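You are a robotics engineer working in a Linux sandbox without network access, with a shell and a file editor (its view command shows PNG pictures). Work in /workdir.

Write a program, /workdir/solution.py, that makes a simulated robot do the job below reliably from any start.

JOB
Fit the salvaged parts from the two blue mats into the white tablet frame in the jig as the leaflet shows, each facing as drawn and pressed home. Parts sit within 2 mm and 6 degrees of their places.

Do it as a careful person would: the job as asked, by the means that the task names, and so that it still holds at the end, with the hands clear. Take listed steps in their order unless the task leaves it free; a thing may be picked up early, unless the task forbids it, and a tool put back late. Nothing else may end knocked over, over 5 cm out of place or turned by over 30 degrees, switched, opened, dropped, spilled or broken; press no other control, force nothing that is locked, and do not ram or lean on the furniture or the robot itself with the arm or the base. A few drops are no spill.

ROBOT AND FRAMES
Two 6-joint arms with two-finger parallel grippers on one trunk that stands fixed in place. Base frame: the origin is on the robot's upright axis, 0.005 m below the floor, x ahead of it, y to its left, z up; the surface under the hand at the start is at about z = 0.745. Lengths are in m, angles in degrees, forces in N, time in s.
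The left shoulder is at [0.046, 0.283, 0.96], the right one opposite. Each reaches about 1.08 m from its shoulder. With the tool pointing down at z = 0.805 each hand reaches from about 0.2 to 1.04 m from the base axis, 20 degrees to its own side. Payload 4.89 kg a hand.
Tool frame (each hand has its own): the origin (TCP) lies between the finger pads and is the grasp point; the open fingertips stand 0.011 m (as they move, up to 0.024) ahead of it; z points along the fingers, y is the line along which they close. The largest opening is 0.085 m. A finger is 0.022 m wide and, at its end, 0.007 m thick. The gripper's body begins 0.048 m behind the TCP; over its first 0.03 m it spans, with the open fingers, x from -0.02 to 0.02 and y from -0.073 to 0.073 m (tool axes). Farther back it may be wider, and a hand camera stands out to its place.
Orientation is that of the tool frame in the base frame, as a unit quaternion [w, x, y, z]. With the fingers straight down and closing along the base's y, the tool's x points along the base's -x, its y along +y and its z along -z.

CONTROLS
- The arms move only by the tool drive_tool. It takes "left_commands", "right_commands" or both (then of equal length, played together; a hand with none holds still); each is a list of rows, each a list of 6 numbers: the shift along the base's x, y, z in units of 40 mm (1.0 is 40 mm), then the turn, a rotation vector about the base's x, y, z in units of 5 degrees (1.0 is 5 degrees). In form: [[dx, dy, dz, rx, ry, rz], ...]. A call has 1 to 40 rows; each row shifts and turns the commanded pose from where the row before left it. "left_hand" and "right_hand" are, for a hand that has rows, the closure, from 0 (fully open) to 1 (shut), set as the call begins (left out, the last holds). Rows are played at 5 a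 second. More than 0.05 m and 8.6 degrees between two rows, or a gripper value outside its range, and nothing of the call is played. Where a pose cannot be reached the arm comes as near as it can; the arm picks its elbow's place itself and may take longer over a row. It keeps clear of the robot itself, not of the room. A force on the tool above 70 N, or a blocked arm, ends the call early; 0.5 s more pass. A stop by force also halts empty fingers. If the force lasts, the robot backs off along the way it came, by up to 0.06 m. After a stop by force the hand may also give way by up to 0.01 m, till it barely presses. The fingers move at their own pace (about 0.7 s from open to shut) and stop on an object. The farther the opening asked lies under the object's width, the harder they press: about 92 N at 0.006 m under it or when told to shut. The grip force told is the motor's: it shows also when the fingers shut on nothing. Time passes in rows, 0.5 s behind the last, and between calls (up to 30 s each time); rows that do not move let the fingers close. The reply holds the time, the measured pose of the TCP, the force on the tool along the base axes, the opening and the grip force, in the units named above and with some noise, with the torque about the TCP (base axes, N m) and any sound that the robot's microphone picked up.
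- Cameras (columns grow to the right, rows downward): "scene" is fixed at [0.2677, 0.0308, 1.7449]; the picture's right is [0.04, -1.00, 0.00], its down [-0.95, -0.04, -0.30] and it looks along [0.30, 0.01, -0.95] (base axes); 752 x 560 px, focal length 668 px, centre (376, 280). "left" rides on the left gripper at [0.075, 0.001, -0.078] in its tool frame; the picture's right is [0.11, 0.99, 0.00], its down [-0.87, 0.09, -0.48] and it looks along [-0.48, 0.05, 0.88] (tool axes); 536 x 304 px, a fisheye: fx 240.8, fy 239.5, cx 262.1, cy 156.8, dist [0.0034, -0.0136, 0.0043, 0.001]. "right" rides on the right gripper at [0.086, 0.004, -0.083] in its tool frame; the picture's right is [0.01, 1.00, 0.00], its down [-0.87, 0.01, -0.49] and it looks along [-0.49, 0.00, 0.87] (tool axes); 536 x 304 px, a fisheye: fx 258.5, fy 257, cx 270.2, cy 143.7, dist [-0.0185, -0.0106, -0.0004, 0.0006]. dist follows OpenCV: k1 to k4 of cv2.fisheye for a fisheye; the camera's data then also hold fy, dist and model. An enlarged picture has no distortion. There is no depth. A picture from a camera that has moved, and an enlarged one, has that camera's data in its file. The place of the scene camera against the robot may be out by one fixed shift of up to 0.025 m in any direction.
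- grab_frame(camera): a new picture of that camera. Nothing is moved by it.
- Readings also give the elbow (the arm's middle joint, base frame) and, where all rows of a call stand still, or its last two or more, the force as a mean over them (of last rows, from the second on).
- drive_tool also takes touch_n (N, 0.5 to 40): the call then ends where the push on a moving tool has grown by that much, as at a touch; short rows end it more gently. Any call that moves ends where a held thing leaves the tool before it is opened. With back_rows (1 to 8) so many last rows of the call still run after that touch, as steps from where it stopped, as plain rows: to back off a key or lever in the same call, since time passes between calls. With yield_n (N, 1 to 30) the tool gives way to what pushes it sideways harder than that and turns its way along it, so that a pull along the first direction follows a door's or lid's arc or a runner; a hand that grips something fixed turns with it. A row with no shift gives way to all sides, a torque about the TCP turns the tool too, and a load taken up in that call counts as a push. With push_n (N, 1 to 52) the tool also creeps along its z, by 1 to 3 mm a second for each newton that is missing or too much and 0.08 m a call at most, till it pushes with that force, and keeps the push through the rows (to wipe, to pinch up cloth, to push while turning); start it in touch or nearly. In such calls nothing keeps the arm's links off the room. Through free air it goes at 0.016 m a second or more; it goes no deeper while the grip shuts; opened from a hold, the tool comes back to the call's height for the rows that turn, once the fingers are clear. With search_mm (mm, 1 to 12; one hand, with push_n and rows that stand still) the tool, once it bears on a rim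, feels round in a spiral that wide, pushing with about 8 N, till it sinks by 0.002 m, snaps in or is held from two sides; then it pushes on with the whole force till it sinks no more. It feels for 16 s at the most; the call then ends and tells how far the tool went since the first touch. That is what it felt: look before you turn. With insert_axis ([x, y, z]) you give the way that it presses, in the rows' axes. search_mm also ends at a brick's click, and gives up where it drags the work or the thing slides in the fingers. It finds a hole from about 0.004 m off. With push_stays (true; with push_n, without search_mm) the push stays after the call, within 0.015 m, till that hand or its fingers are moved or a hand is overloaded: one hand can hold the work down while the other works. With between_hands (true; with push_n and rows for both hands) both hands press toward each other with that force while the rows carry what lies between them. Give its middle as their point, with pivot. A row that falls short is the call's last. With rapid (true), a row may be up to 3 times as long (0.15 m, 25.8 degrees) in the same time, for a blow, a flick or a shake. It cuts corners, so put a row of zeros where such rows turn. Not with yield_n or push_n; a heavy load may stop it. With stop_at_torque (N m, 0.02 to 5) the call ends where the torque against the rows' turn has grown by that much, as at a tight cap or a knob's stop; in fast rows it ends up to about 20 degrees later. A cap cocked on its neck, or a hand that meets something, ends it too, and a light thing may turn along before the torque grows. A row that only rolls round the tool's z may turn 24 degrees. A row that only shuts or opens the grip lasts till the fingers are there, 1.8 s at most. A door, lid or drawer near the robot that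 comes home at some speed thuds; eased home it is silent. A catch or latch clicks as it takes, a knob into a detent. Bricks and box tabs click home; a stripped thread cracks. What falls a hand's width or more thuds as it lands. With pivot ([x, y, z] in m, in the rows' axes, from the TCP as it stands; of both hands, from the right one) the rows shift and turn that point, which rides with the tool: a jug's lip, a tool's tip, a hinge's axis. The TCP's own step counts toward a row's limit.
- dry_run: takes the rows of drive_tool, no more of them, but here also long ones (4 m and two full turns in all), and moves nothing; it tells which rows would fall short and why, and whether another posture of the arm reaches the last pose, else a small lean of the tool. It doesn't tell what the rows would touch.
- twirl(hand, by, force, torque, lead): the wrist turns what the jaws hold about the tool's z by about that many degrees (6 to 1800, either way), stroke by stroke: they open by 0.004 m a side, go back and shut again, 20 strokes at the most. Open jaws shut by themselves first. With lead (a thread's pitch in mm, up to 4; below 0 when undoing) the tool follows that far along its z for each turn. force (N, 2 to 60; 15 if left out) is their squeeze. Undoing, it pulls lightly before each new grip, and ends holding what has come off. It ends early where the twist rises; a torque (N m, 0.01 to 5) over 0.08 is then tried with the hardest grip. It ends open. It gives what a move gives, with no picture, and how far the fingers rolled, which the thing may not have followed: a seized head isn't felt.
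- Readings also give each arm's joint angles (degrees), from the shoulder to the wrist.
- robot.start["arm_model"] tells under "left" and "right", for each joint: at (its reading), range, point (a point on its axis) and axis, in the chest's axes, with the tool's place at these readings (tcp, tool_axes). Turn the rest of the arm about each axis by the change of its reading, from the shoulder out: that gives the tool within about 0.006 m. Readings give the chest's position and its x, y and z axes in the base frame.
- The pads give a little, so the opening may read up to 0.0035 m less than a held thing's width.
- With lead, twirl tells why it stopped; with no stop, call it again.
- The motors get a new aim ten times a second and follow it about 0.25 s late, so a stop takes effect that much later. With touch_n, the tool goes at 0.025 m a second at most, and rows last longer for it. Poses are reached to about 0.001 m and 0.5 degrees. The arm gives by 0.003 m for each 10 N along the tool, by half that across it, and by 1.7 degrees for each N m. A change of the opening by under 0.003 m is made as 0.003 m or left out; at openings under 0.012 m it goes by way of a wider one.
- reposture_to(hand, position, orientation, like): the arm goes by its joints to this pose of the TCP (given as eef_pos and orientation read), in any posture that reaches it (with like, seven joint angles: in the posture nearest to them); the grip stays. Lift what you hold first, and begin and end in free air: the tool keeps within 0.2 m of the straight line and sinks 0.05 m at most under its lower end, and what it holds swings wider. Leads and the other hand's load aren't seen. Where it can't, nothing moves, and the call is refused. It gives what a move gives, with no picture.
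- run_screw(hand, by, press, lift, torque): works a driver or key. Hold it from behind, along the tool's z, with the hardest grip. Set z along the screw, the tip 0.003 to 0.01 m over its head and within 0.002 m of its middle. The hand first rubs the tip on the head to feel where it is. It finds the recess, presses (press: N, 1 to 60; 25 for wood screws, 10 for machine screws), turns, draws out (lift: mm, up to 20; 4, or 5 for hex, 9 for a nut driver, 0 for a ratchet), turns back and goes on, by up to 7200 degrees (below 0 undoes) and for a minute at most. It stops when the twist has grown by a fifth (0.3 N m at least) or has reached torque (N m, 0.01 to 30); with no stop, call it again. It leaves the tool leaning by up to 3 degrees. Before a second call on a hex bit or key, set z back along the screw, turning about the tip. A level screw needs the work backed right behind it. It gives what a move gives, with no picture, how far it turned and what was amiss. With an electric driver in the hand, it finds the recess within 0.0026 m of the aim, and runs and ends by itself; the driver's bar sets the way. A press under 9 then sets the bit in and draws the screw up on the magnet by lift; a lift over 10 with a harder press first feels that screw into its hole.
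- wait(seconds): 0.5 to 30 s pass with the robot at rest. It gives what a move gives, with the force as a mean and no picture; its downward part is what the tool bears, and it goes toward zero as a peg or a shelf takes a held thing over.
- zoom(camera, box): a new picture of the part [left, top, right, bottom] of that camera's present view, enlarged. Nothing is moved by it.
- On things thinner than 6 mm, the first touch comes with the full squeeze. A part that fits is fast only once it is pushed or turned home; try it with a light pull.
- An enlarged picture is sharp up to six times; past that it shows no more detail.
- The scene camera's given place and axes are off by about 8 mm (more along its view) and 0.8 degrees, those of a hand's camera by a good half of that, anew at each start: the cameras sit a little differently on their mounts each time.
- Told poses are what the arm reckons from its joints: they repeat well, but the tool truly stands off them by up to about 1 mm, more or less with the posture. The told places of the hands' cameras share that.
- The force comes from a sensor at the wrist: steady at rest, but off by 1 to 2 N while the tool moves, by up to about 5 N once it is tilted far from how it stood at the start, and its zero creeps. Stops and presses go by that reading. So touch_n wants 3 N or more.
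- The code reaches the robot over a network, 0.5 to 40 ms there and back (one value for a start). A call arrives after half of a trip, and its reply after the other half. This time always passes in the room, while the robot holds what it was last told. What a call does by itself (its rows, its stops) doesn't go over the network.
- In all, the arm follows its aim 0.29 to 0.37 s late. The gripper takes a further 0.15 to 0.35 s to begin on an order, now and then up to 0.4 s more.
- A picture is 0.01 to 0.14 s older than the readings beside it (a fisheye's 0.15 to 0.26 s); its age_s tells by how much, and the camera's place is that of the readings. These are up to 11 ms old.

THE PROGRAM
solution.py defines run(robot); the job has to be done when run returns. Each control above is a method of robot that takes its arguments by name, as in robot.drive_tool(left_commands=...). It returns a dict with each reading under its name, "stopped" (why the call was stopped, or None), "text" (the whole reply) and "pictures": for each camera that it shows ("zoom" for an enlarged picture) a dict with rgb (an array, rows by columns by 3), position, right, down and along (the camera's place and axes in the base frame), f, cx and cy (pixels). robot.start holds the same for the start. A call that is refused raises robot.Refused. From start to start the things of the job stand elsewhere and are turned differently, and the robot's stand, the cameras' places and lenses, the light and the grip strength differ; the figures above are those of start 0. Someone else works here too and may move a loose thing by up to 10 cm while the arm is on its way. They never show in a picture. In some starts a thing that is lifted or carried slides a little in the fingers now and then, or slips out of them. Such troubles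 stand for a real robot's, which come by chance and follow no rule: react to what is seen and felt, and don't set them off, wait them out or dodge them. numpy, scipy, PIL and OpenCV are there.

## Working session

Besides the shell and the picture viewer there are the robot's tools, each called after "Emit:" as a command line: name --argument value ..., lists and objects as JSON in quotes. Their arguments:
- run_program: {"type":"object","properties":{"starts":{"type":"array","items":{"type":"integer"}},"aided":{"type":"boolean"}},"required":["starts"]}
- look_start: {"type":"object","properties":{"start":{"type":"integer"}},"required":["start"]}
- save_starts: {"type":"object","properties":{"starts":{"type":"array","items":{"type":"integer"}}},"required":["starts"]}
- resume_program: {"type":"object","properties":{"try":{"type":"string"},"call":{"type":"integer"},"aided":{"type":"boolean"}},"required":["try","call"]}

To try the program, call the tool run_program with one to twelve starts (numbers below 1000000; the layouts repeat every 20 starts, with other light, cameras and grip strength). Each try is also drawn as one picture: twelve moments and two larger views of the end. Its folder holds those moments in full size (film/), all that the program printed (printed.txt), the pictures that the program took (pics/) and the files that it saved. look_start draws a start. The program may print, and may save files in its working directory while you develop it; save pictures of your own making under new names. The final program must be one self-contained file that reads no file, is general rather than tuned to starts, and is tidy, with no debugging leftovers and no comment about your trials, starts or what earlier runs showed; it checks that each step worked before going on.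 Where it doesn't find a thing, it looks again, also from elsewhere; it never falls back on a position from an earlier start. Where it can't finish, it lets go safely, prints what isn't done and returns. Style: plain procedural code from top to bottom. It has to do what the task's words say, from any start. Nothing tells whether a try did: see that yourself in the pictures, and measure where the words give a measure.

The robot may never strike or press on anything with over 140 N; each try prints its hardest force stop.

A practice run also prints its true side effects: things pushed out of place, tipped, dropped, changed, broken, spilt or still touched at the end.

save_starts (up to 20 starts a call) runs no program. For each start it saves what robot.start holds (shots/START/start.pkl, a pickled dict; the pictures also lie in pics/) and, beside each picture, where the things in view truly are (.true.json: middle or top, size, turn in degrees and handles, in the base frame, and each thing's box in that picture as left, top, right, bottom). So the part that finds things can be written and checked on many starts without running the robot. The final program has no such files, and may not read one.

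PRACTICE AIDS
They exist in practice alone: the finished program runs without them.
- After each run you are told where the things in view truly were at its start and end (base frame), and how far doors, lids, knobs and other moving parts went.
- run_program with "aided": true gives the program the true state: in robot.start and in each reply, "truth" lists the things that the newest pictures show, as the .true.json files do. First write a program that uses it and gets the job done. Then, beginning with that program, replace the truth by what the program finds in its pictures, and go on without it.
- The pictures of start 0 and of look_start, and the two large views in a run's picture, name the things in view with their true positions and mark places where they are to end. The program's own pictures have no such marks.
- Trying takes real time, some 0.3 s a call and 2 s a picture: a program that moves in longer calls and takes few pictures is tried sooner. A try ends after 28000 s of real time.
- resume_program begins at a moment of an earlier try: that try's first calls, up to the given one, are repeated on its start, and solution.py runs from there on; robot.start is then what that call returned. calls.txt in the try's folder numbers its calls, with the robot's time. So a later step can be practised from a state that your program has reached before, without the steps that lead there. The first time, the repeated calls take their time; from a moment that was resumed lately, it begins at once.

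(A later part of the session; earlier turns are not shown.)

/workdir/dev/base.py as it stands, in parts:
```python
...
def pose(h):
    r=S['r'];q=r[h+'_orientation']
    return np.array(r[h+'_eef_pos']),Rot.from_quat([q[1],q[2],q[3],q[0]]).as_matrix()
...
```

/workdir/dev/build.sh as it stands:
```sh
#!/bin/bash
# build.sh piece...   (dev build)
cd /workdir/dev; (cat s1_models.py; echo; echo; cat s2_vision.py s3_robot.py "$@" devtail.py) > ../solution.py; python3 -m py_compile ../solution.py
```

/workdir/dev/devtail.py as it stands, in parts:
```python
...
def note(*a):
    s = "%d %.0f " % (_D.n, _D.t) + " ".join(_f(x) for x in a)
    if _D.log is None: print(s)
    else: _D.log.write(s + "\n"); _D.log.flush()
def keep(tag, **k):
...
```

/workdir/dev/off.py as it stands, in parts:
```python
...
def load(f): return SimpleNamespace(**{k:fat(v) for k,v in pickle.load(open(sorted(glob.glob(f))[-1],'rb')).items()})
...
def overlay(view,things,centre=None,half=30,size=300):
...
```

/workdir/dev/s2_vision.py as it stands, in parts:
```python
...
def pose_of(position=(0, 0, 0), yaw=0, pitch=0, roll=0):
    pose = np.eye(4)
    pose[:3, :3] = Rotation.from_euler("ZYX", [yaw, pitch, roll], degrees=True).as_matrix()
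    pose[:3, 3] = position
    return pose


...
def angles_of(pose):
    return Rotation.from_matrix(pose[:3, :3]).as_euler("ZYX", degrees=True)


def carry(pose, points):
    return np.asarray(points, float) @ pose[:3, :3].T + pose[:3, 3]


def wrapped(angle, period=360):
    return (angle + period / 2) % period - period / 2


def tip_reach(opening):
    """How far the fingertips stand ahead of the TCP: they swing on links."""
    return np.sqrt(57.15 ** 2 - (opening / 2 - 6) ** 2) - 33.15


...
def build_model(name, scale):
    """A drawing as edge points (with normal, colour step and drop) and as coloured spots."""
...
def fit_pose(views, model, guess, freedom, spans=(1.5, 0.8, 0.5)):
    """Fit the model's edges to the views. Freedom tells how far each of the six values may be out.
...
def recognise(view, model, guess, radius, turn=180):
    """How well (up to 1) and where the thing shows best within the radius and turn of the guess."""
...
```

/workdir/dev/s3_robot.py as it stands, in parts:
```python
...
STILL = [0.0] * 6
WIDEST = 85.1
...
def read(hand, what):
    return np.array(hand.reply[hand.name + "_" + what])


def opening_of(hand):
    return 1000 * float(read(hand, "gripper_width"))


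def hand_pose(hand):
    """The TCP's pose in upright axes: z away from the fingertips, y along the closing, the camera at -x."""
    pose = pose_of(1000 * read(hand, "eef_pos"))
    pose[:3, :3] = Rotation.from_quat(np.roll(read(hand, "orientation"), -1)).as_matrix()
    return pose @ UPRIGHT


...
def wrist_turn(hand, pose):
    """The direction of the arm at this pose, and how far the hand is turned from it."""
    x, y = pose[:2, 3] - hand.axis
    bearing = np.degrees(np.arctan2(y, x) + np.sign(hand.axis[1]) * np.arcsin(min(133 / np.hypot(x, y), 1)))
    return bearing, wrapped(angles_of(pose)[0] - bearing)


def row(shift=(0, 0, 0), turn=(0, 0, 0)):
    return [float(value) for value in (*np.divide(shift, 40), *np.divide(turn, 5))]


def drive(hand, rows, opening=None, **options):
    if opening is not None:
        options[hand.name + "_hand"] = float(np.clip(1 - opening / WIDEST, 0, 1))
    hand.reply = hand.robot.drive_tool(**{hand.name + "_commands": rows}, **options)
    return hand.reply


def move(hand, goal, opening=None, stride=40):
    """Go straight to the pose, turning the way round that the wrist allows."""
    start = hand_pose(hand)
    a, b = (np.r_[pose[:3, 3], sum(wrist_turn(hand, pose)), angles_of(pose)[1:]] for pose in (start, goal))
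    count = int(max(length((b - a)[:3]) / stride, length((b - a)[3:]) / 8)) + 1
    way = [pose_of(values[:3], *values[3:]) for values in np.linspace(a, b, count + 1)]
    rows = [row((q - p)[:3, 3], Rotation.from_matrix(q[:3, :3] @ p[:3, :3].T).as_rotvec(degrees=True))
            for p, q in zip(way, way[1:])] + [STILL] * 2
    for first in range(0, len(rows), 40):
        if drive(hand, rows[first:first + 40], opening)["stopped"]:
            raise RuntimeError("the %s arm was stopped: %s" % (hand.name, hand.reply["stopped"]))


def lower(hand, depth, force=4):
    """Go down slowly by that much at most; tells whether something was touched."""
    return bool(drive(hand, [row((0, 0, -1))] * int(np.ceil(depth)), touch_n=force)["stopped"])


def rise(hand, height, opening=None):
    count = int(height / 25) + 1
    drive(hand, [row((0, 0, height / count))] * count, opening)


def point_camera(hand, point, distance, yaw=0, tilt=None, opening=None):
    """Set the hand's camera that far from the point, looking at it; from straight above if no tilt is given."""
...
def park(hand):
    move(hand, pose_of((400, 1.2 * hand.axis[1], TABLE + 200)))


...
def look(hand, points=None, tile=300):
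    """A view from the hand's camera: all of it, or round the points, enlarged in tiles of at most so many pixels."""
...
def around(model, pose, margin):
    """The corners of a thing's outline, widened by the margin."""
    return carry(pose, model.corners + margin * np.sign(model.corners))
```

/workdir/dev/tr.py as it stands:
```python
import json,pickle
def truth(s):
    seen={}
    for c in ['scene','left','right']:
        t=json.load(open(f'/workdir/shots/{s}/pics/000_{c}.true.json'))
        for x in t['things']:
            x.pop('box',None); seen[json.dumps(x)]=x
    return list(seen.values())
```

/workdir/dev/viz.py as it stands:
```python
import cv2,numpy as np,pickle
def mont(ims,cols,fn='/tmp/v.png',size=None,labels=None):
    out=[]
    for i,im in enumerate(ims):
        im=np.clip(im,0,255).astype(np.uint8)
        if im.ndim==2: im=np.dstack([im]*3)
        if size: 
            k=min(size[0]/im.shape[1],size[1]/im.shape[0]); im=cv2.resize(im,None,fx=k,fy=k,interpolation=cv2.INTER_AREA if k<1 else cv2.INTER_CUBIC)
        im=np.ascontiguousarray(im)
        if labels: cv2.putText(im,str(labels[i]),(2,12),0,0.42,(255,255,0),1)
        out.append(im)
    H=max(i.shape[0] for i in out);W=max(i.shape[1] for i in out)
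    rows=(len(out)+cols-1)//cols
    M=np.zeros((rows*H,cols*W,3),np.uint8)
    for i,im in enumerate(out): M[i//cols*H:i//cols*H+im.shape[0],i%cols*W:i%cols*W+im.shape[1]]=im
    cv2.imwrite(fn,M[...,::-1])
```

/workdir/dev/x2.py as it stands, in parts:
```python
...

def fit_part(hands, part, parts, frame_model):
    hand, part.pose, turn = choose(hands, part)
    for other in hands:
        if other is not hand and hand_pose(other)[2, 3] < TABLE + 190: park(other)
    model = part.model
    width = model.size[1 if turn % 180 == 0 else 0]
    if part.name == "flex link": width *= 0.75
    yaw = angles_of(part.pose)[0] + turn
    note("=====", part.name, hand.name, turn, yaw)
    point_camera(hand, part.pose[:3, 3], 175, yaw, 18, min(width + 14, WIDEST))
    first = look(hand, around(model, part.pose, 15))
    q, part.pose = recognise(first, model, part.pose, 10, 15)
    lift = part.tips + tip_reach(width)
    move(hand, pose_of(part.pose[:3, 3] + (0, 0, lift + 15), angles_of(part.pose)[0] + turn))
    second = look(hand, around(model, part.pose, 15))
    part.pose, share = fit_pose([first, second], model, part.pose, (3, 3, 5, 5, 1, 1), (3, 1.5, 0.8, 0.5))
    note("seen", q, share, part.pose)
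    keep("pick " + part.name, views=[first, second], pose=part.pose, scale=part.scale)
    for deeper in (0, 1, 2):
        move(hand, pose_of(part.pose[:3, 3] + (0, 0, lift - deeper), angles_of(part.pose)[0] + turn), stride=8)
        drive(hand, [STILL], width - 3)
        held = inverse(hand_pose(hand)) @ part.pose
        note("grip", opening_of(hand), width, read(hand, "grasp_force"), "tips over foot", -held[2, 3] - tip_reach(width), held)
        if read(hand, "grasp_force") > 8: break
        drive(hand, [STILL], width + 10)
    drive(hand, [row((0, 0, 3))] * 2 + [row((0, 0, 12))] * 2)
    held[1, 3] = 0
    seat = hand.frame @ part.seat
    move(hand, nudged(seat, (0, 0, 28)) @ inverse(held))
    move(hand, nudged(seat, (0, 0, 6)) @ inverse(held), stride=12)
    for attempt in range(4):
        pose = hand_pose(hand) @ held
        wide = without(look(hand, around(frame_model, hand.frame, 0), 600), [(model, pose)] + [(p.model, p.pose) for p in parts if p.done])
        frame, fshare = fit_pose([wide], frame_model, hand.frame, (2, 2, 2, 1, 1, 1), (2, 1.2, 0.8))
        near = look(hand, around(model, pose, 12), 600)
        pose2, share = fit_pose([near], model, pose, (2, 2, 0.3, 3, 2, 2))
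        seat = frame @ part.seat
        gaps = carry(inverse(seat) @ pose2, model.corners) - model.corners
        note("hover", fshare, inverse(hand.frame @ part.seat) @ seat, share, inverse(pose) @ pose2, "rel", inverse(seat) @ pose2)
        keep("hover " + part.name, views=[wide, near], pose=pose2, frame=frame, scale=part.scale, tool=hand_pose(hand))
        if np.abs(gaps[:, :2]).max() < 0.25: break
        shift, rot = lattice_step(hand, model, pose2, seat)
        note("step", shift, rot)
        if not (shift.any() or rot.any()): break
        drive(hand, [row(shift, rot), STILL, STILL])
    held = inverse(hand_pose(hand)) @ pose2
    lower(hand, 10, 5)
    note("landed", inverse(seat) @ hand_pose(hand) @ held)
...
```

View /tmp/v.png

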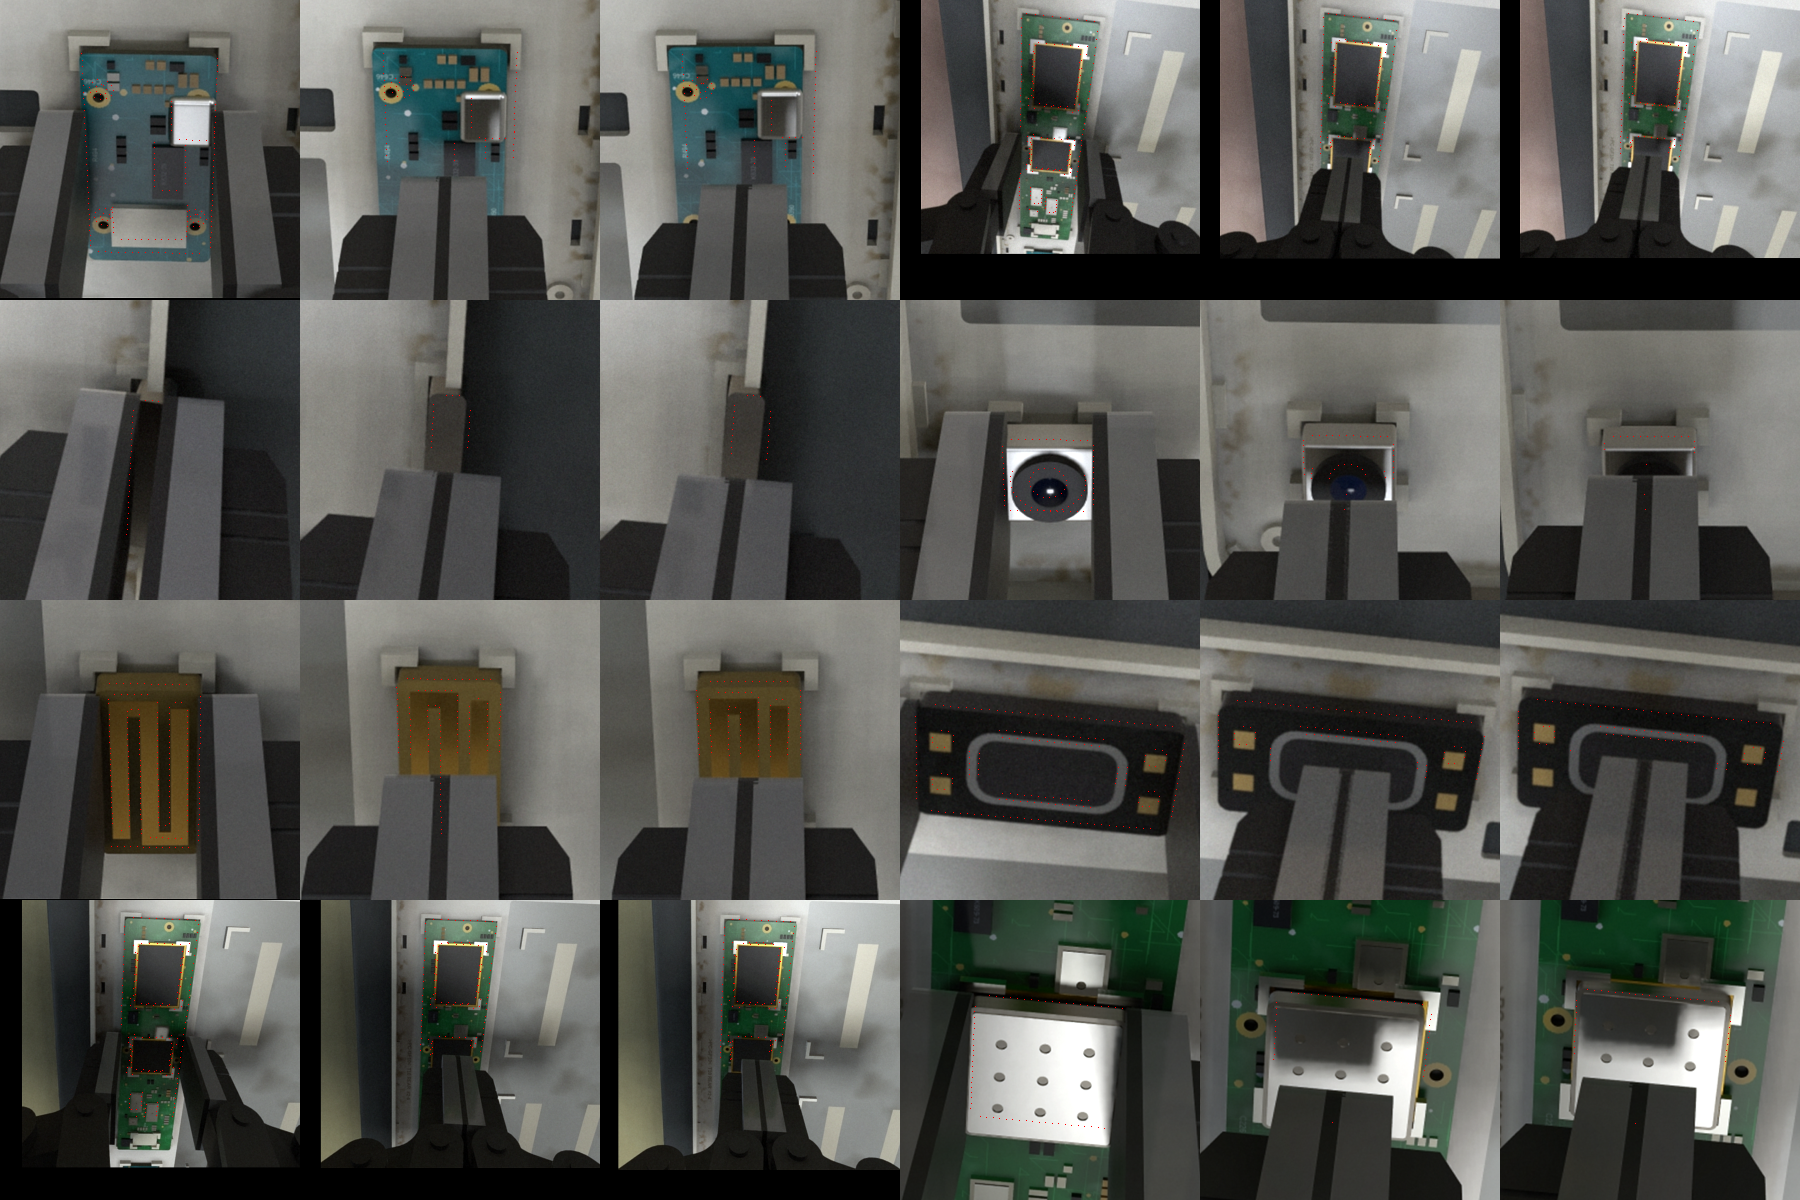

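```bash
cd /workdir/dev; awk '$1>=86 && $1<=94' ../runs/011_start3/log.txt | cut -c1-200; python3 - <<'EOF'
s=open('s3_robot.py').read()
s=s.replace('''    """Go straight to the pose, turning the way round that the wrist allows."""
    start = hand_pose(hand)
    a, b = (np.r_[pose[:3, 3], sum(wrist_turn(hand, pose)), angles_of(pose)[1:]] for pose in (start, goal))
''','''    """Go straight to the pose, in the motors' whole steps, turning the way round that the wrist allows."""
    start = hand_pose(hand)
    end = pose_of(start[:3, 3] + np.rint((goal - start)[:3, 3]))
    end[:3, :3] = Rotation.from_rotvec(np.rint(2 * turn_between(start, goal)) / 2, degrees=True).as_matrix() @ start[:3, :3]
    a, b = (np.r_[pose[:3, 3], sum(wrist_turn(hand, pose)), angles_of(pose)[1:]] for pose in (start, end))
''')
s=s.replace('''    rows = [row((q - p)[:3, 3], Rotation.from_matrix(q[:3, :3] @ p[:3, :3].T).as_rotvec(degrees=True))
            for p, q in zip(way, way[1:])] + [STILL] * 2''','''    rows = [row((q - p)[:3, 3], turn_between(p, q)) for p, q in zip(way, way[1:])] + [STILL] * 2''')
open('s3_robot.py','w').write(s)
s=open('s2_vision.py').read()
s=s.replace('''def carry(''','''def turn_between(pose, other):
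    return Rotation.from_matrix(other[:3, :3] @ pose[:3, :3].T).as_rotvec(degrees=True)


def carry(''')
open('s2_vision.py','w').write(s)
s=open('x2.py').read()
i=s.index('def fit_part');j=s.index('def run')
s=s[:i]+'''
def fit_part(hands, part, parts, frame_model):
    if part.pose is None or part.seat[0,3]>0 and part.name in ("battery","speaker"): return
    hand = min(hands, key=lambda h: (part.pose[1,3]-h.frame[1,3])*-h.axis[1])
    for other in hands:
        if other is not hand and abs(hand_pose(other)[0, 3]-400) > 5: park(other)
    model = part.model
    turn = {"charging board": 90, "long shield can": 90, "flex link": 90, "aerial block": 0}.get(part.name, part.turn)
    width = model.size[1 if turn % 180 == 0 else 0]
    yaw = wrapped(angles_of(part.pose)[0] + turn, 180)
    views = []
    for y, t, d in ((yaw - 90*np.sign(yaw), 0, 150), (yaw - 170*np.sign(yaw) if abs(yaw) > 50 else yaw + 60*np.sign(yaw), 0, 150), (yaw, 18, 175)):
        point_camera(hand, part.pose[:3, 3], d, y, t, WIDEST)
        views.append(look(hand, around(model, part.pose, 15), 600))
    q, part.pose = recognise(views[-1], model, part.pose, 10, 15)
    yaw += wrapped(angles_of(part.pose)[0] + turn - yaw, 180)
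    move(hand, pose_of(part.pose[:3, 3] + (0, 0, 24 + 15), yaw))
    views.append(look(hand, around(model, part.pose, 15), 600))
    part.pose, share = fit_pose(views[2:], model, part.pose, (3, 3, 5, 5, 2, 2), (3, 1.5, 0.8, 0.5))
    move(hand, pose_of(part.pose[:3, 3] + (0, 0, 24 + 12), yaw), 0)
    drive(hand, [STILL], 0)
    lower(hand, 14)
    top = hand_pose(hand)[2, 3] - tip_reach(0)
    note("=====", part.name, hand.name, share, "top-foot", top - part.pose[2, 3], "model", model.height, "width", width, read(hand, "force"))
    keep("views " + part.name, views=views, pose=part.pose, scale=part.scale, top=top)
    rise(hand, 10)
    drive(hand, [STILL], width + 6)
    for depth in (1, 2, 3, 4):
        z = top - depth
        if z < part.pose[2, 3] - 1.3: break
        move(hand, pose_of([*part.pose[:2, 3], z + tip_reach(width)], yaw), stride=8)
        z0 = hand_pose(hand)[2, 3] - tip_reach(width)
        drive(hand, [STILL], width - 2.5)
        note("grip", "below top %.1f over foot %.1f rose %.1f dw %.1f g %.0f" % (top - z0, z0 - part.pose[2, 3], hand_pose(hand)[2, 3] - tip_reach(width) - z0, opening_of(hand) - width, read(hand, "grasp_force")), read(hand, "force"), bool(hand.reply["stopped"]))
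        if depth == 2: keep("grip " + part.name, views=[look(hand, around(model, part.pose, 15), 600)], pose=part.pose, scale=part.scale)
        drive(hand, [STILL], width + 6)
        rise(hand, 8)
    rise(hand, 40)

'''+s[j:]
open('x3.py','w').write(s)
EOF
./build.sh s4_survey.py x3.py
```

```text
87 148    . l 5  [458.5 312.4 790.9] [0.4 0.1 0. ] w 41.6 g 0 
88 148 seen 0.872 0.990 <458.68 312.25 752.28 | -90.57 -0.08 0.35>
89 149    . l 4  [458.4 312.3 776. ] [0.6 0.3 0.1] w 41.6 g 0 
90 151    . l 1 {'left_hand': 0.71} [458.9 312.3 775.9] [0.1 0.  0.2] w 25.7 g 0 
90 151 grip 25.700 27.654 0.0 tips over foot 0.161 <0.02 -0.25 -23.62 | 0.08 0.01 0.27>
91 153    . l 1 {'left_hand': 0.56} [458.9 312.3 775.9] [0.2 0.3 0.1] w 37.6 g 0 
92 154    . l 3  [458.8 312.2 775.2] [0.1 0.4 0.3] w 37.6 g 0 
93 156    . l 1 {'left_hand': 0.71} [458.9 312.2 775.3] [0.1 0.4 0.4] w 27.7 g 17 
93 156 grip 27.700 27.654 17.2 tips over foot -0.439 <-0.08 -0.25 -23.02 | 0.08 0.01 0.27>
94 157    . l 4  [458.9 312.1 804.9] [ 0.4  0.  -0.1] w 27.7 g 17 
```

Emit:
run_program --starts '[21,25,32,28]'

```text
start 21: the program ran to its end; ended at 662 s after 437 calls; force stops 0; side effects: none; picture: runs/012_start21/film.png
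truly, at the start (base frame, m): flat tablet battery middle [0.715, 0.561, 0.757], turned -103.0 degrees; flat tablet battery middle [0.707, 0.466, 0.757], turned -79.0 degrees; black tablet speaker middle [0.521, 0.514, 0.757], turned -86.0 degrees; black tablet speaker middle [0.8, -0.007, 0.756], turned -9.0 degrees; green main board middle [0.599, 0.515, 0.757], turned 121.0 degrees; teal charging board middle [0.517, 0.569, 0.756], turned 154.0 degrees; long shield can middle [0.73, -0.017, 0.755], turned 66.0 degrees; square shield can middle [0.747, -0.068, 0.755], turned 117.0 degrees; orange flex link middle [0.662, -0.034, 0.755], turned -109.0 degrees; white headphone jack middle [0.592, -0.045, 0.757], turned 112.0 degrees; gold aerial block middle [0.75, -0.13, 0.756], turned -80.0 degrees; camera module middle [0.675, -0.119, 0.757], turned -79.0 degrees; red buzzer motor middle [0.605, -0.118, 0.756], turned -79.0 degrees; narrow blue board middle [0.817, -0.095, 0.755], turned -96.0 degrees; grey side key middle [0.517, 0.455, 0.757], turned -90.0 degrees; blue parts mat middle [0.705, -0.075, 0.749], turned -79.0 degrees
truly, at the end (base frame, m): flat tablet battery middle [0.719, 0.564, 0.757], turned -96.0 degrees; flat tablet battery middle [0.707, 0.464, 0.757], turned -79.0 degrees; black tablet speaker middle [0.521, 0.512, 0.757], turned -86.0 degrees; black tablet speaker middle [0.799, -0.008, 0.756], turned -9.0 degrees; green main board middle [0.599, 0.514, 0.757], turned 121.0 degrees; teal charging board middle [0.517, 0.567, 0.756], turned 154.0 degrees; long shield can middle [0.732, -0.016, 0.755], turned 66.0 degrees; square shield can middle [0.747, -0.07, 0.755], turned 117.0 degrees; orange flex link middle [0.661, -0.044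, 0.754], turned -123.0 degrees; white headphone jack middle [0.592, -0.048, 0.757], turned 112.0 degrees; gold aerial block middle [0.74, -0.133, 0.754], turned -79.0 degrees; camera module middle [0.676, -0.121, 0.757], turned -80.0 degrees; red buzzer motor middle [0.606, -0.119, 0.756], turned -80.0 degrees; narrow blue board middle [0.819, -0.097, 0.755], turned -96.0 degrees; grey side key middle [0.517, 0.461, 0.749], turned -143.0 degrees; blue charging lead middle [0.544, 0.678, 0.745]

start 25: the program ran to its end; ended at 664 s after 447 calls; force stops 0; side effects: none; picture: runs/012_start25/film.png
truly, at the start (base frame, m): flat tablet battery middle [0.566, 0.415, 0.756], turned 76.0 degrees; flat tablet battery middle [0.579, 0.322, 0.756], turned -78.0 degrees; black tablet speaker middle [0.392, 0.405, 0.756], turned -53.0 degrees; black tablet speaker middle [0.599, -0.192, 0.756], turned 10.0 degrees; green main board middle [0.47, 0.352, 0.756], turned 92.0 degrees; teal charging board middle [0.394, 0.357, 0.755], turned 15.0 degrees; long shield can middle [0.526, -0.19, 0.754], turned -76.0 degrees; square shield can middle [0.533, -0.246, 0.754], turned -112.0 degrees; orange flex link middle [0.46, -0.202, 0.754], turned -110.0 degrees; white headphone jack middle [0.4, -0.215, 0.756], turned -83.0 degrees; gold aerial block middle [0.542, -0.306, 0.755], turned -83.0 degrees; camera module middle [0.472, -0.292, 0.756], turned -83.0 degrees; red buzzer motor middle [0.408, -0.286, 0.756], turned -83.0 degrees; narrow blue board middle [0.607, -0.281, 0.755], turned -83.0 degrees; grey side key middle [0.399, 0.294, 0.757], turned -86.0 degrees; bare tablet frame middle [0.558, 0.044, 0.757], turned -89.0 degrees
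truly, at the end (base frame, m): flat tablet battery middle [0.566, 0.414, 0.756], turned 76.0 degrees; flat tablet battery middle [0.579, 0.322, 0.756], turned -78.0 degrees; black tablet speaker middle [0.392, 0.406, 0.756], turned -53.0 degrees; black tablet speaker middle [0.598, -0.193, 0.756], turned 10.0 degrees; green main board middle [0.47, 0.352, 0.756], turned 92.0 degrees; teal charging board middle [0.402, 0.357, 0.755], turned 25.0 degrees; long shield can middle [0.523, -0.181, 0.753], turned -79.0 degrees; square shield can middle [0.526, -0.244, 0.753], turned -112.0 degrees; orange flex link middle [0.46, -0.202, 0.754], turned -109.0 degrees; white headphone jack middle [0.4, -0.216, 0.756], turned -84.0 degrees; gold aerial block middle [0.539, -0.307, 0.755], turned -84.0 degrees; camera module middle [0.471, -0.293, 0.756], turned -85.0 degrees; red buzzer motor middle [0.407, -0.286, 0.756], turned -84.0 degrees; narrow blue board middle [0.606, -0.282, 0.755], turned -83.0 degrees; grey side key middle [0.398, 0.3, 0.749], turned 94.0 degrees; white battery middle [0.457, -0.51, 0.755], turned -64.0 degrees

start 32: the program ran to its end; ended at 655 s after 455 calls; force stops 0; side effects: none; picture: runs/012_start32/film.png
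truly, at the start (base frame, m): flat tablet battery middle [0.574, 0.279, 0.746], turned -65.0 degrees; flat tablet battery middle [0.572, 0.166, 0.746], turned 82.0 degrees; black tablet speaker middle [0.382, 0.28, 0.746], turned 70.0 degrees; black tablet speaker middle [0.379, 0.222, 0.746], turned 100.0 degrees; green main board middle [0.466, 0.215, 0.746], turned 107.0 degrees; teal charging board middle [0.615, -0.334, 0.745], turned -80.0 degrees; long shield can middle [0.553, -0.317, 0.745], turned 99.0 degrees; square shield can middle [0.538, -0.381, 0.745], turned -62.0 degrees; orange flex link middle [0.479, -0.316, 0.744], turned -94.0 degrees; white headphone jack middle [0.411, -0.317, 0.746], turned -87.0 degrees; gold aerial block middle [0.538, -0.441, 0.745], turned -95.0 degrees; camera module middle [0.468, -0.414, 0.747], turned -90.0 degrees; red buzzer motor middle [0.406, -0.391, 0.746], turned -95.0 degrees; narrow blue board middle [0.609, -0.429, 0.745], turned -95.0 degrees; grey side key middle [0.38, 0.154, 0.746], turned -89.0 degrees; bare tablet frame middle [0.553, -0.009, 0.751], turned -75.0 degrees
truly, at the end (base frame, m): flat tablet battery middle [0.574, 0.279, 0.746], turned -65.0 degrees; flat tablet battery middle [0.572, 0.166, 0.746], turned 82.0 degrees; black tablet speaker middle [0.382, 0.28, 0.746], turned 70.0 degrees; black tablet speaker middle [0.379, 0.222, 0.746], turned 100.0 degrees; green main board middle [0.47, 0.216, 0.746], turned 109.0 degrees; teal charging board middle [0.614, -0.334, 0.745], turned -80.0 degrees; long shield can middle [0.554, -0.317, 0.745], turned 99.0 degrees; square shield can middle [0.538, -0.381, 0.745], turned -62.0 degrees; orange flex link middle [0.479, -0.317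, 0.744], turned -94.0 degrees; white headphone jack middle [0.422, -0.315, 0.742], turned -86.0 degrees; gold aerial block middle [0.538, -0.441, 0.745], turned -95.0 degrees; camera module middle [0.468, -0.414, 0.747], turned -90.0 degrees; red buzzer motor middle [0.406, -0.392, 0.746], turned -95.0 degrees; narrow blue board middle [0.609, -0.429, 0.745], turned -95.0 degrees; grey side key middle [0.38, 0.154, 0.746], turned -89.0 degrees; white battery middle [0.422, -0.563, 0.746], turned -102.0 degrees

start 28: the program ran to its end; ended at 662 s after 445 calls; force stops 0; side effects: none; picture: runs/012_start28/film.png
truly, at the start (base frame, m): flat tablet battery middle [0.798, 0.175, 0.747], turned 97.0 degrees; flat tablet battery middle [0.793, 0.08, 0.747], turned 71.0 degrees; black tablet speaker middle [0.603, 0.21, 0.747], turned 60.0 degrees; black tablet speaker middle [0.77, -0.35, 0.747], turned 1.0 degrees; green main board middle [0.678, 0.135, 0.747], turned -86.0 degrees; teal charging board middle [0.595, 0.142, 0.746], turned 171.0 degrees; long shield can middle [0.712, -0.339, 0.746], turned 103.0 degrees; square shield can middle [0.7, -0.399, 0.746], turned 102.0 degrees; orange flex link middle [0.643, -0.339, 0.746], turned -96.0 degrees; white headphone jack middle [0.583, -0.333, 0.748], turned -117.0 degrees; gold aerial block middle [0.691, -0.459, 0.747], turned -95.0 degrees; camera module middle [0.635, -0.431, 0.748], turned 81.0 degrees; red buzzer motor middle [0.574, -0.41, 0.747], turned -96.0 degrees; narrow blue board middle [0.762, -0.451, 0.746], turned -96.0 degrees; grey side key middle [0.591, 0.087, 0.747], turned 90.0 degrees; white battery middle [0.582, -0.612, 0.748], turned -105.0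 degrees
truly, at the end (base frame, m): flat tablet battery middle [0.796, 0.189, 0.747], turned 94.0 degrees; flat tablet battery middle [0.793, 0.074, 0.747], turned 70.0 degrees; black tablet speaker middle [0.604, 0.206, 0.747], turned 60.0 degrees; black tablet speaker middle [0.768, -0.348, 0.747], turned 1.0 degrees; green main board middle [0.679, 0.13, 0.747], turned -86.0 degrees; teal charging board middle [0.596, 0.137, 0.746], turned 171.0 degrees; long shield can middle [0.714, -0.352, 0.743], turned 104.0 degrees; square shield can middle [0.698, -0.399, 0.746], turned 102.0 degrees; orange flex link middle [0.639, -0.328, 0.745], turned -108.0 degrees; white headphone jack middle [0.59, -0.337, 0.743], turned -104.0 degrees; gold aerial block middle [0.69, -0.458, 0.747], turned -95.0 degrees; camera module middle [0.64, -0.43, 0.744], turned 84.0 degrees; red buzzer motor middle [0.572, -0.408, 0.747], turned -96.0 degrees; narrow blue board middle [0.762, -0.462, 0.745], turned -96.0 degrees; grey side key middle [0.591, 0.087, 0.74], turned -177.0 degrees; white battery middle [0.582, -0.612, 0.748], turned -105.0 degrees
```

```bash
cd /workdir/runs; python3 - <<'EOF'
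import glob,re
out={}
for f in sorted(glob.glob('012*/log.txt')):
    for l in open(f):
        if '=====' in l:
            m=re.search(r'===== (.*) (left|right) (\S+) top-foot (\S+) model (\S+)',l);k=m.group(1);out.setdefault(k,[]).append('%s%s sh%s top %.1f/%.1f:'%(f[9:11],m.group(2)[0],m.group(3)[:4],float(m.group(4)),float(m.group(5))))
        m=re.search(r'below top (\S+) over foot (\S+) rose (\S+) dw (\S+) g (\S+)',l)
        if m: out[k][-1]+=' | %s r%s w%s g%s'%(m.group(1),m.group(3),m.group(4),m.group(5))
        if 'rror' in l or 'ERR' in l or ' real ' in l: print(f,l[:100].strip())
for k,v in out.items():
    print(k)
    for x in v: print('  ',x)
EOF
```

```text
012_start21/log.txt 437 662 real 610.848 cpu 66.718
012_start25/log.txt 447 664 real 612.550 cpu 67.523
012_start28/log.txt 445 662 real 605.211 cpu 67.633
012_start32/log.txt 455 655 real 607.189 cpu 70.207
charging board
   21l sh0.94 top 2.5/2.8: | 0.7 r0.3 w-2.5 g0 | 1.6 r1.4 w-2.1 g0 | 2.9 r0.1 w-0.1 g18
   25l sh0.94 top 2.9/2.8: | 2.0 r0.0 w-2.1 g0 | 1.3 r0.0 w-2.1 g0 | 2.9 r0.1 w-2.1 g0 | 3.4 r0.1 w-2.1 g0
   28l sh0.94 top 2.6/2.9: | 0.2 r0.3 w-2.5 g0 | 1.5 r1.3 w-2.5 g0 | 3.0 r0.2 w-0.2 g16
   32r sh0.94 top 3.0/3.0: | 0.6 r0.2 w-2.1 g0 | 2.5 r0.2 w-0.0 g17 | 3.4 r0.1 w-0.0 g18 | 4.6 r0.1 w-0.0 g18
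main board
   21l sh0.98 top 3.1/3.7: | 0.8 r0.3 w-2.5 g0 | 1.3 r0.4 w-1.7 g0 | 3.0 r0.1 w-0.1 g13 | 4.4 r1.0 w-0.1 g14
   25l sh0.99 top 3.0/3.7: | 1.2 r0.7 w-2.5 g0 | 1.8 r1.4 w-2.5 g0 | 3.0 r0.0 w-0.0 g18 | 3.4 r-1.2 w-0.0 g17
   28l sh0.96 top 3.8/3.8: | 0.7 r0.0 w-2.9 g0 | 1.8 r0.7 w-2.9 g0 | 3.1 r0.2 w-2.9 g0 | 4.2 r0.3 w-0.2 g16
   32l sh0.95 top 3.4/3.9: | 1.1 r0.8 w-2.6 g0 | 2.1 r1.6 w-2.1 g0 | 2.8 r0.8 w-1.9 g2 | 3.4 r1.4 w-2.6 g2
square shield can
   21r sh1.00 top 2.1/2.5: | 1.8 r1.6 w-2.7 g0 | 1.2 r1.1 w-2.7 g0 | 3.7 r0.0 w0.1 g13
   25r sh1.00 top 3.4/2.5: | 1.6 r0.1 w-2.7 g0 | 1.9 r0.1 w-2.7 g0 | 3.0 r0.4 w-2.7 g0 | 3.8 r1.3 w-2.4 g0
   28r sh1.00 top 3.0/2.6: | 0.4 r0.2 w-2.8 g0 | 1.6 r1.2 w-2.8 g0 | 2.7 r0.1 w0.2 g16 | 4.0 r0.3 w0.2 g16
   32r sh0.87 top 3.1/2.7: | 1.3 r0.8 w-2.4 g0 | 2.3 r0.7 w-1.9 g1 | 3.6 r0.7 w0.1 g17 | 4.7 r1.8 w0.1 g18
long shield can
   21r sh0.88 top 2.6/2.5: | 1.3 r0.8 w-2.5 g0 | 1.9 r1.4 w-2.5 g1 | 3.5 r0.8 w-0.1 g18
   25r sh0.76 top 3.1/2.5: | 0.6 r0.0 w-2.5 g0 | 1.9 r0.2 w-2.5 g0 | 2.4 r0.3 w-2.5 g1 | 3.5 r0.5 w-2.5 g0
   28r sh1.00 top 3.0/2.6: | 0.9 r0.7 w-3.0 g0 | 2.2 r0.0 w-3.0 g0 | 3.0 r0.4 w-3.0 g0 | 4.0 r1.5 w-3.0 g0
   32r sh1.00 top 3.5/2.7: | 1.5 r0.0 w-2.5 g0 | 2.2 r0.1 w-2.5 g1 | 3.6 r0.0 w-0.0 g18 | 4.0 r0.3 w-0.0 g18
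flex link
   21r sh0.97 top 2.0/2.9: | 1.5 r0.0 w-2.5 g0 | 1.1 r0.0 w-2.5 g0 | 2.8 r0.0 w-2.5 g0
   25r sh0.94 top 2.7/2.9: | 1.2 r0.0 w-2.7 g0 | 1.9 r0.0 w-2.7 g0 | 2.8 r0.0 w-2.7 g0 | 4.3 r0.1 w0.1 g16
   28r sh0.96 top 2.9/3.0: | 0.9 r1.2 w-1.9 g1 | 1.7 r0.0 w-1.9 g0 | 2.3 r0.1 w-1.9 g0 | 3.8 r0.2 w-1.9 g0
   32r sh0.97 top 3.5/3.1: | 0.4 r0.5 w-2.1 g0 | 1.6 r0.0 w-2.1 g0 | 3.6 r1.0 w-2.1 g0 | 4.7 r0.1 w-0.0 g18
headphone jack
   21r sh1.00 top 4.4/5.3: | 0.1 r0.1 w-3.2 g0 | 1.8 r1.6 w-3.2 g0 | 3.8 r0.0 w-0.0 g17 | 3.4 r0.3 w-0.0 g43
   25r sh0.99 top 5.5/5.3: | 1.3 r1.3 w-3.7 g0 | 2.0 r1.6 w-3.4 g1 | 3.3 r0.0 w0.0 g32 | 4.1 r0.0 w0.0 g32
   28r sh0.97 top 5.6/5.3: | 1.1 r1.0 w-3.3 g0 | 1.8 r-0.7 w1.5 g0 | 2.3 r1.8 w-3.3 g0 | 3.1 r-0.1 w-3.3 g1
   32r sh1.00 top 5.4/5.5: | 1.4 r1.0 w-1.7 g0 | 2.1 r2.0 w-3.2 g0 | 1.8 r0.0 w-3.2 g0 | 2.7 r0.4 w-3.0 g0
side key
   21l sh1.00 top 6.0/5.3: | 1.3 r1.1 w-4.1 g58 | 2.3 r-0.2 w-4.1 g54 | 3.4 r0.0 w-4.1 g54 | 4.4 r0.0 w-4.1 g54
   25l sh1.00 top 5.4/5.3: | -0.0 r0.0 w-4.1 g39 | 2.2 r0.1 w-0.1 g44 | 3.2 r0.0 w-4.1 g39 | 4.2 r0.0 w-4.1 g38
   28l sh1.00 top 6.3/5.3: | 1.9 r0.0 w-2.2 g0 | 1.5 r0.0 w-2.2 g0 | 2.3 r0.1 w-2.2 g0 | 5.1 r0.0 w-2.5 g0
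   32l sh0.52 top 6.5/5.5: | 0.2 r0.0 w-2.3 g0 | 1.3 r1.0 w-4.3 g40 | 3.0 r0.0 w0.2 g47 | 4.2 r0.0 w0.2 g46
camera module
   21r sh0.88 top 6.2/6.0: | 1.0 r0.7 w-2.3 g0 | 1.8 r1.5 w-2.3 g1 | 2.3 r0.1 w0.5 g32 | 3.8 r0.0 w0.5 g34
   25r sh0.89 top 6.2/6.0: | 0.2 r0.2 w-2.2 g0 | 2.5 r0.0 w0.6 g24 | 3.0 r0.0 w0.6 g26 | 3.5 r0.0 w0.6 g26
   28r sh0.87 top 5.9/6.1: | 1.7 r1.4 w-2.3 g0 | 1.3 r0.9 w-2.3 g1 | 2.1 r0.3 w-2.3 g0 | 4.3 r0.0 w-2.3 g0
   32r sh0.93 top 6.5/6.3: | 0.2 r0.1 w-2.8 g1 | 1.4 r1.2 w-2.8 g0 | 2.5 r-0.1 w0.4 g25 | 4.2 r0.0 w0.4 g23
aerial block
   21r sh0.87 top 3.1/3.5: | 1.1 r-0.1 w-2.6 g0 | 2.5 r0.2 w-2.6 g0 | 2.4 r0.2 w-2.6 g0 | 4.5 r1.6 w-2.6 g0
   25r sh0.70 top 1.0/3.5: | 1.4 r1.5 w-5.1 g0 | 1.1 r0.0 w-2.3 g0
   28r sh0.81 top 4.0/3.6: | 1.4 r1.1 w-3.1 g0 | 1.3 r1.1 w-3.1 g0 | 3.5 r0.1 w-0.3 g16 | 4.4 r0.1 w-0.3 g16
   32r sh0.72 top 3.5/3.7: | 0.8 r0.6 w-2.5 g0 | 1.6 r1.3 w-2.5 g0 | 2.8 r0.0 w0.0 g18 | 4.3 r0.0 w0.0 g18
buzzer motor
   21r sh0.71 top 5.3/4.8: | 1.8 r1.5 w-2.7 g0 | 2.5 r0.0 w0.1 g25 | 2.2 r0.0 w0.1 g16 | 2.8 r0.0 w0.1 g24
   25r sh0.91 top 5.3/4.8: | 0.9 r0.7 w-2.8 g0 | 2.1 r0.0 w0.0 g10 | 3.5 r0.0 w0.0 g10 | 3.9 r0.0 w0.0 g10
   28r sh0.93 top 5.4/4.9: | 1.5 r1.3 w-3.0 g0 | 1.3 r1.0 w-2.0 g0 | 3.2 r0.1 w0.0 g17 | 3.1 r-0.1 w0.0 g18
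   32r sh0.86 top 6.0/5.0: | 1.3 r1.2 w-2.8 g0 | 2.1 r0.0 w-0.1 g15 | 3.0 r0.0 w-0.1 g15 | 4.2 r0.0 w-0.1 g14
narrow board
   21r sh0.80 top 2.4/2.7: | 1.1 r1.0 w-2.5 g0 | 2.3 r2.3 w-3.3 g0 | 2.9 r0.0 w-0.1 g18
   25r sh0.98 top 3.2/2.7: | 0.8 r0.6 w-2.5 g0 | 1.5 r1.3 w-2.5 g0 | 2.8 r0.0 w-0.3 g17 | 3.6 r0.0 w-0.3 g18
   28r sh0.95 top 2.2/2.8: | 1.0 r0.7 w-3.0 g0 | 2.0 r-0.3 w-1.7 g0 | 3.0 r0.0 w-2.7 g0
   32r sh0.87 top 2.8/2.9: | 1.0 r0.7 w-2.5 g0 | 1.6 r1.2 w-2.5 g1 | 3.2 r0.1 w-0.0 g18 | 3.4 r0.0 w-0.0 g18
speaker
   21r sh1.00 top 4.5/4.9: | 0.5 r0.5 w-2.5 g0 | 2.2 r0.4 w-2.5 g1 | 2.8 r-0.1 w-0.1 g12 | 4.1 r0.1 w-0.1 g14
   25l sh1.00 top 4.6/4.9: | 0.4 r0.4 w-2.1 g0 | 1.7 r1.7 w-2.7 g0 | 3.2 r0.1 w0.1 g17 | 4.1 r0.0 w0.1 g18
   28r sh0.96 top 5.7/5.0: | 1.0 r1.0 w-1.9 g0 | 1.8 r1.9 w-1.9 g0 | 3.0 r0.2 w-0.2 g16 | 3.4 r0.1 w-0.2 g16
   32l sh0.85 top 5.3/5.1: | 1.9 r1.4 w-2.1 g1 | 1.9 r1.7 w-2.1 g0 | 2.7 r0.0 w-0.0 g18 | 3.6 r0.1 w-0.0 g18
battery
   21l sh1.00 top 3.7/3.9: | 1.5 r1.7 w-2.5 g1 | 2.6 r2.0 w-2.1 g2 | 2.4 r1.2 w-1.7 g1 | 3.7 r0.4 w-2.5 g1
   25l sh1.00 top 4.0/3.9: | 0.5 r0.4 w-1.9 g1 | 2.4 r1.7 w-2.2 g2 | 2.9 r0.0 w-0.4 g18 | 3.3 r0.2 w-0.4 g18
   28l sh1.00 top 4.3/4.0: | 1.2 r1.3 w-2.5 g0 | 2.0 r1.4 w-1.8 g1 | 2.6 r1.5 w-2.8 g2 | 3.4 r1.6 w-2.5 g2
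   32l sh0.99 top 4.3/4.1: | -0.2 r0.0 w-2.3 g0 | 2.8 r0.2 w0.2 g18 | 2.6 r0.1 w0.2 g18 | 3.4 r0.3 w0.2 g18
```

```bash
cd /workdir/dev; cat > t4.py <<'EOF'
from off import *
ims=[]
for s in (21,25,28,32):
    n='flex link';t=n.replace(' ','_')
    d=load(f'../runs/012_start{s}/k*views_{t}.pkl');m=build_model(n,d.scale);ims+=[overlay(v,[],d.pose[:3,3],half=26,size=380) for v in d.views]
    d=load(f'../runs/012_start{s}/k*grip_{t}.pkl');ims+=[overlay(v,[],d.pose[:3,3],half=30,size=380) for v in d.views]
mont(ims,5)
EOF
python3 t4.py
```

```text
(no output)
```

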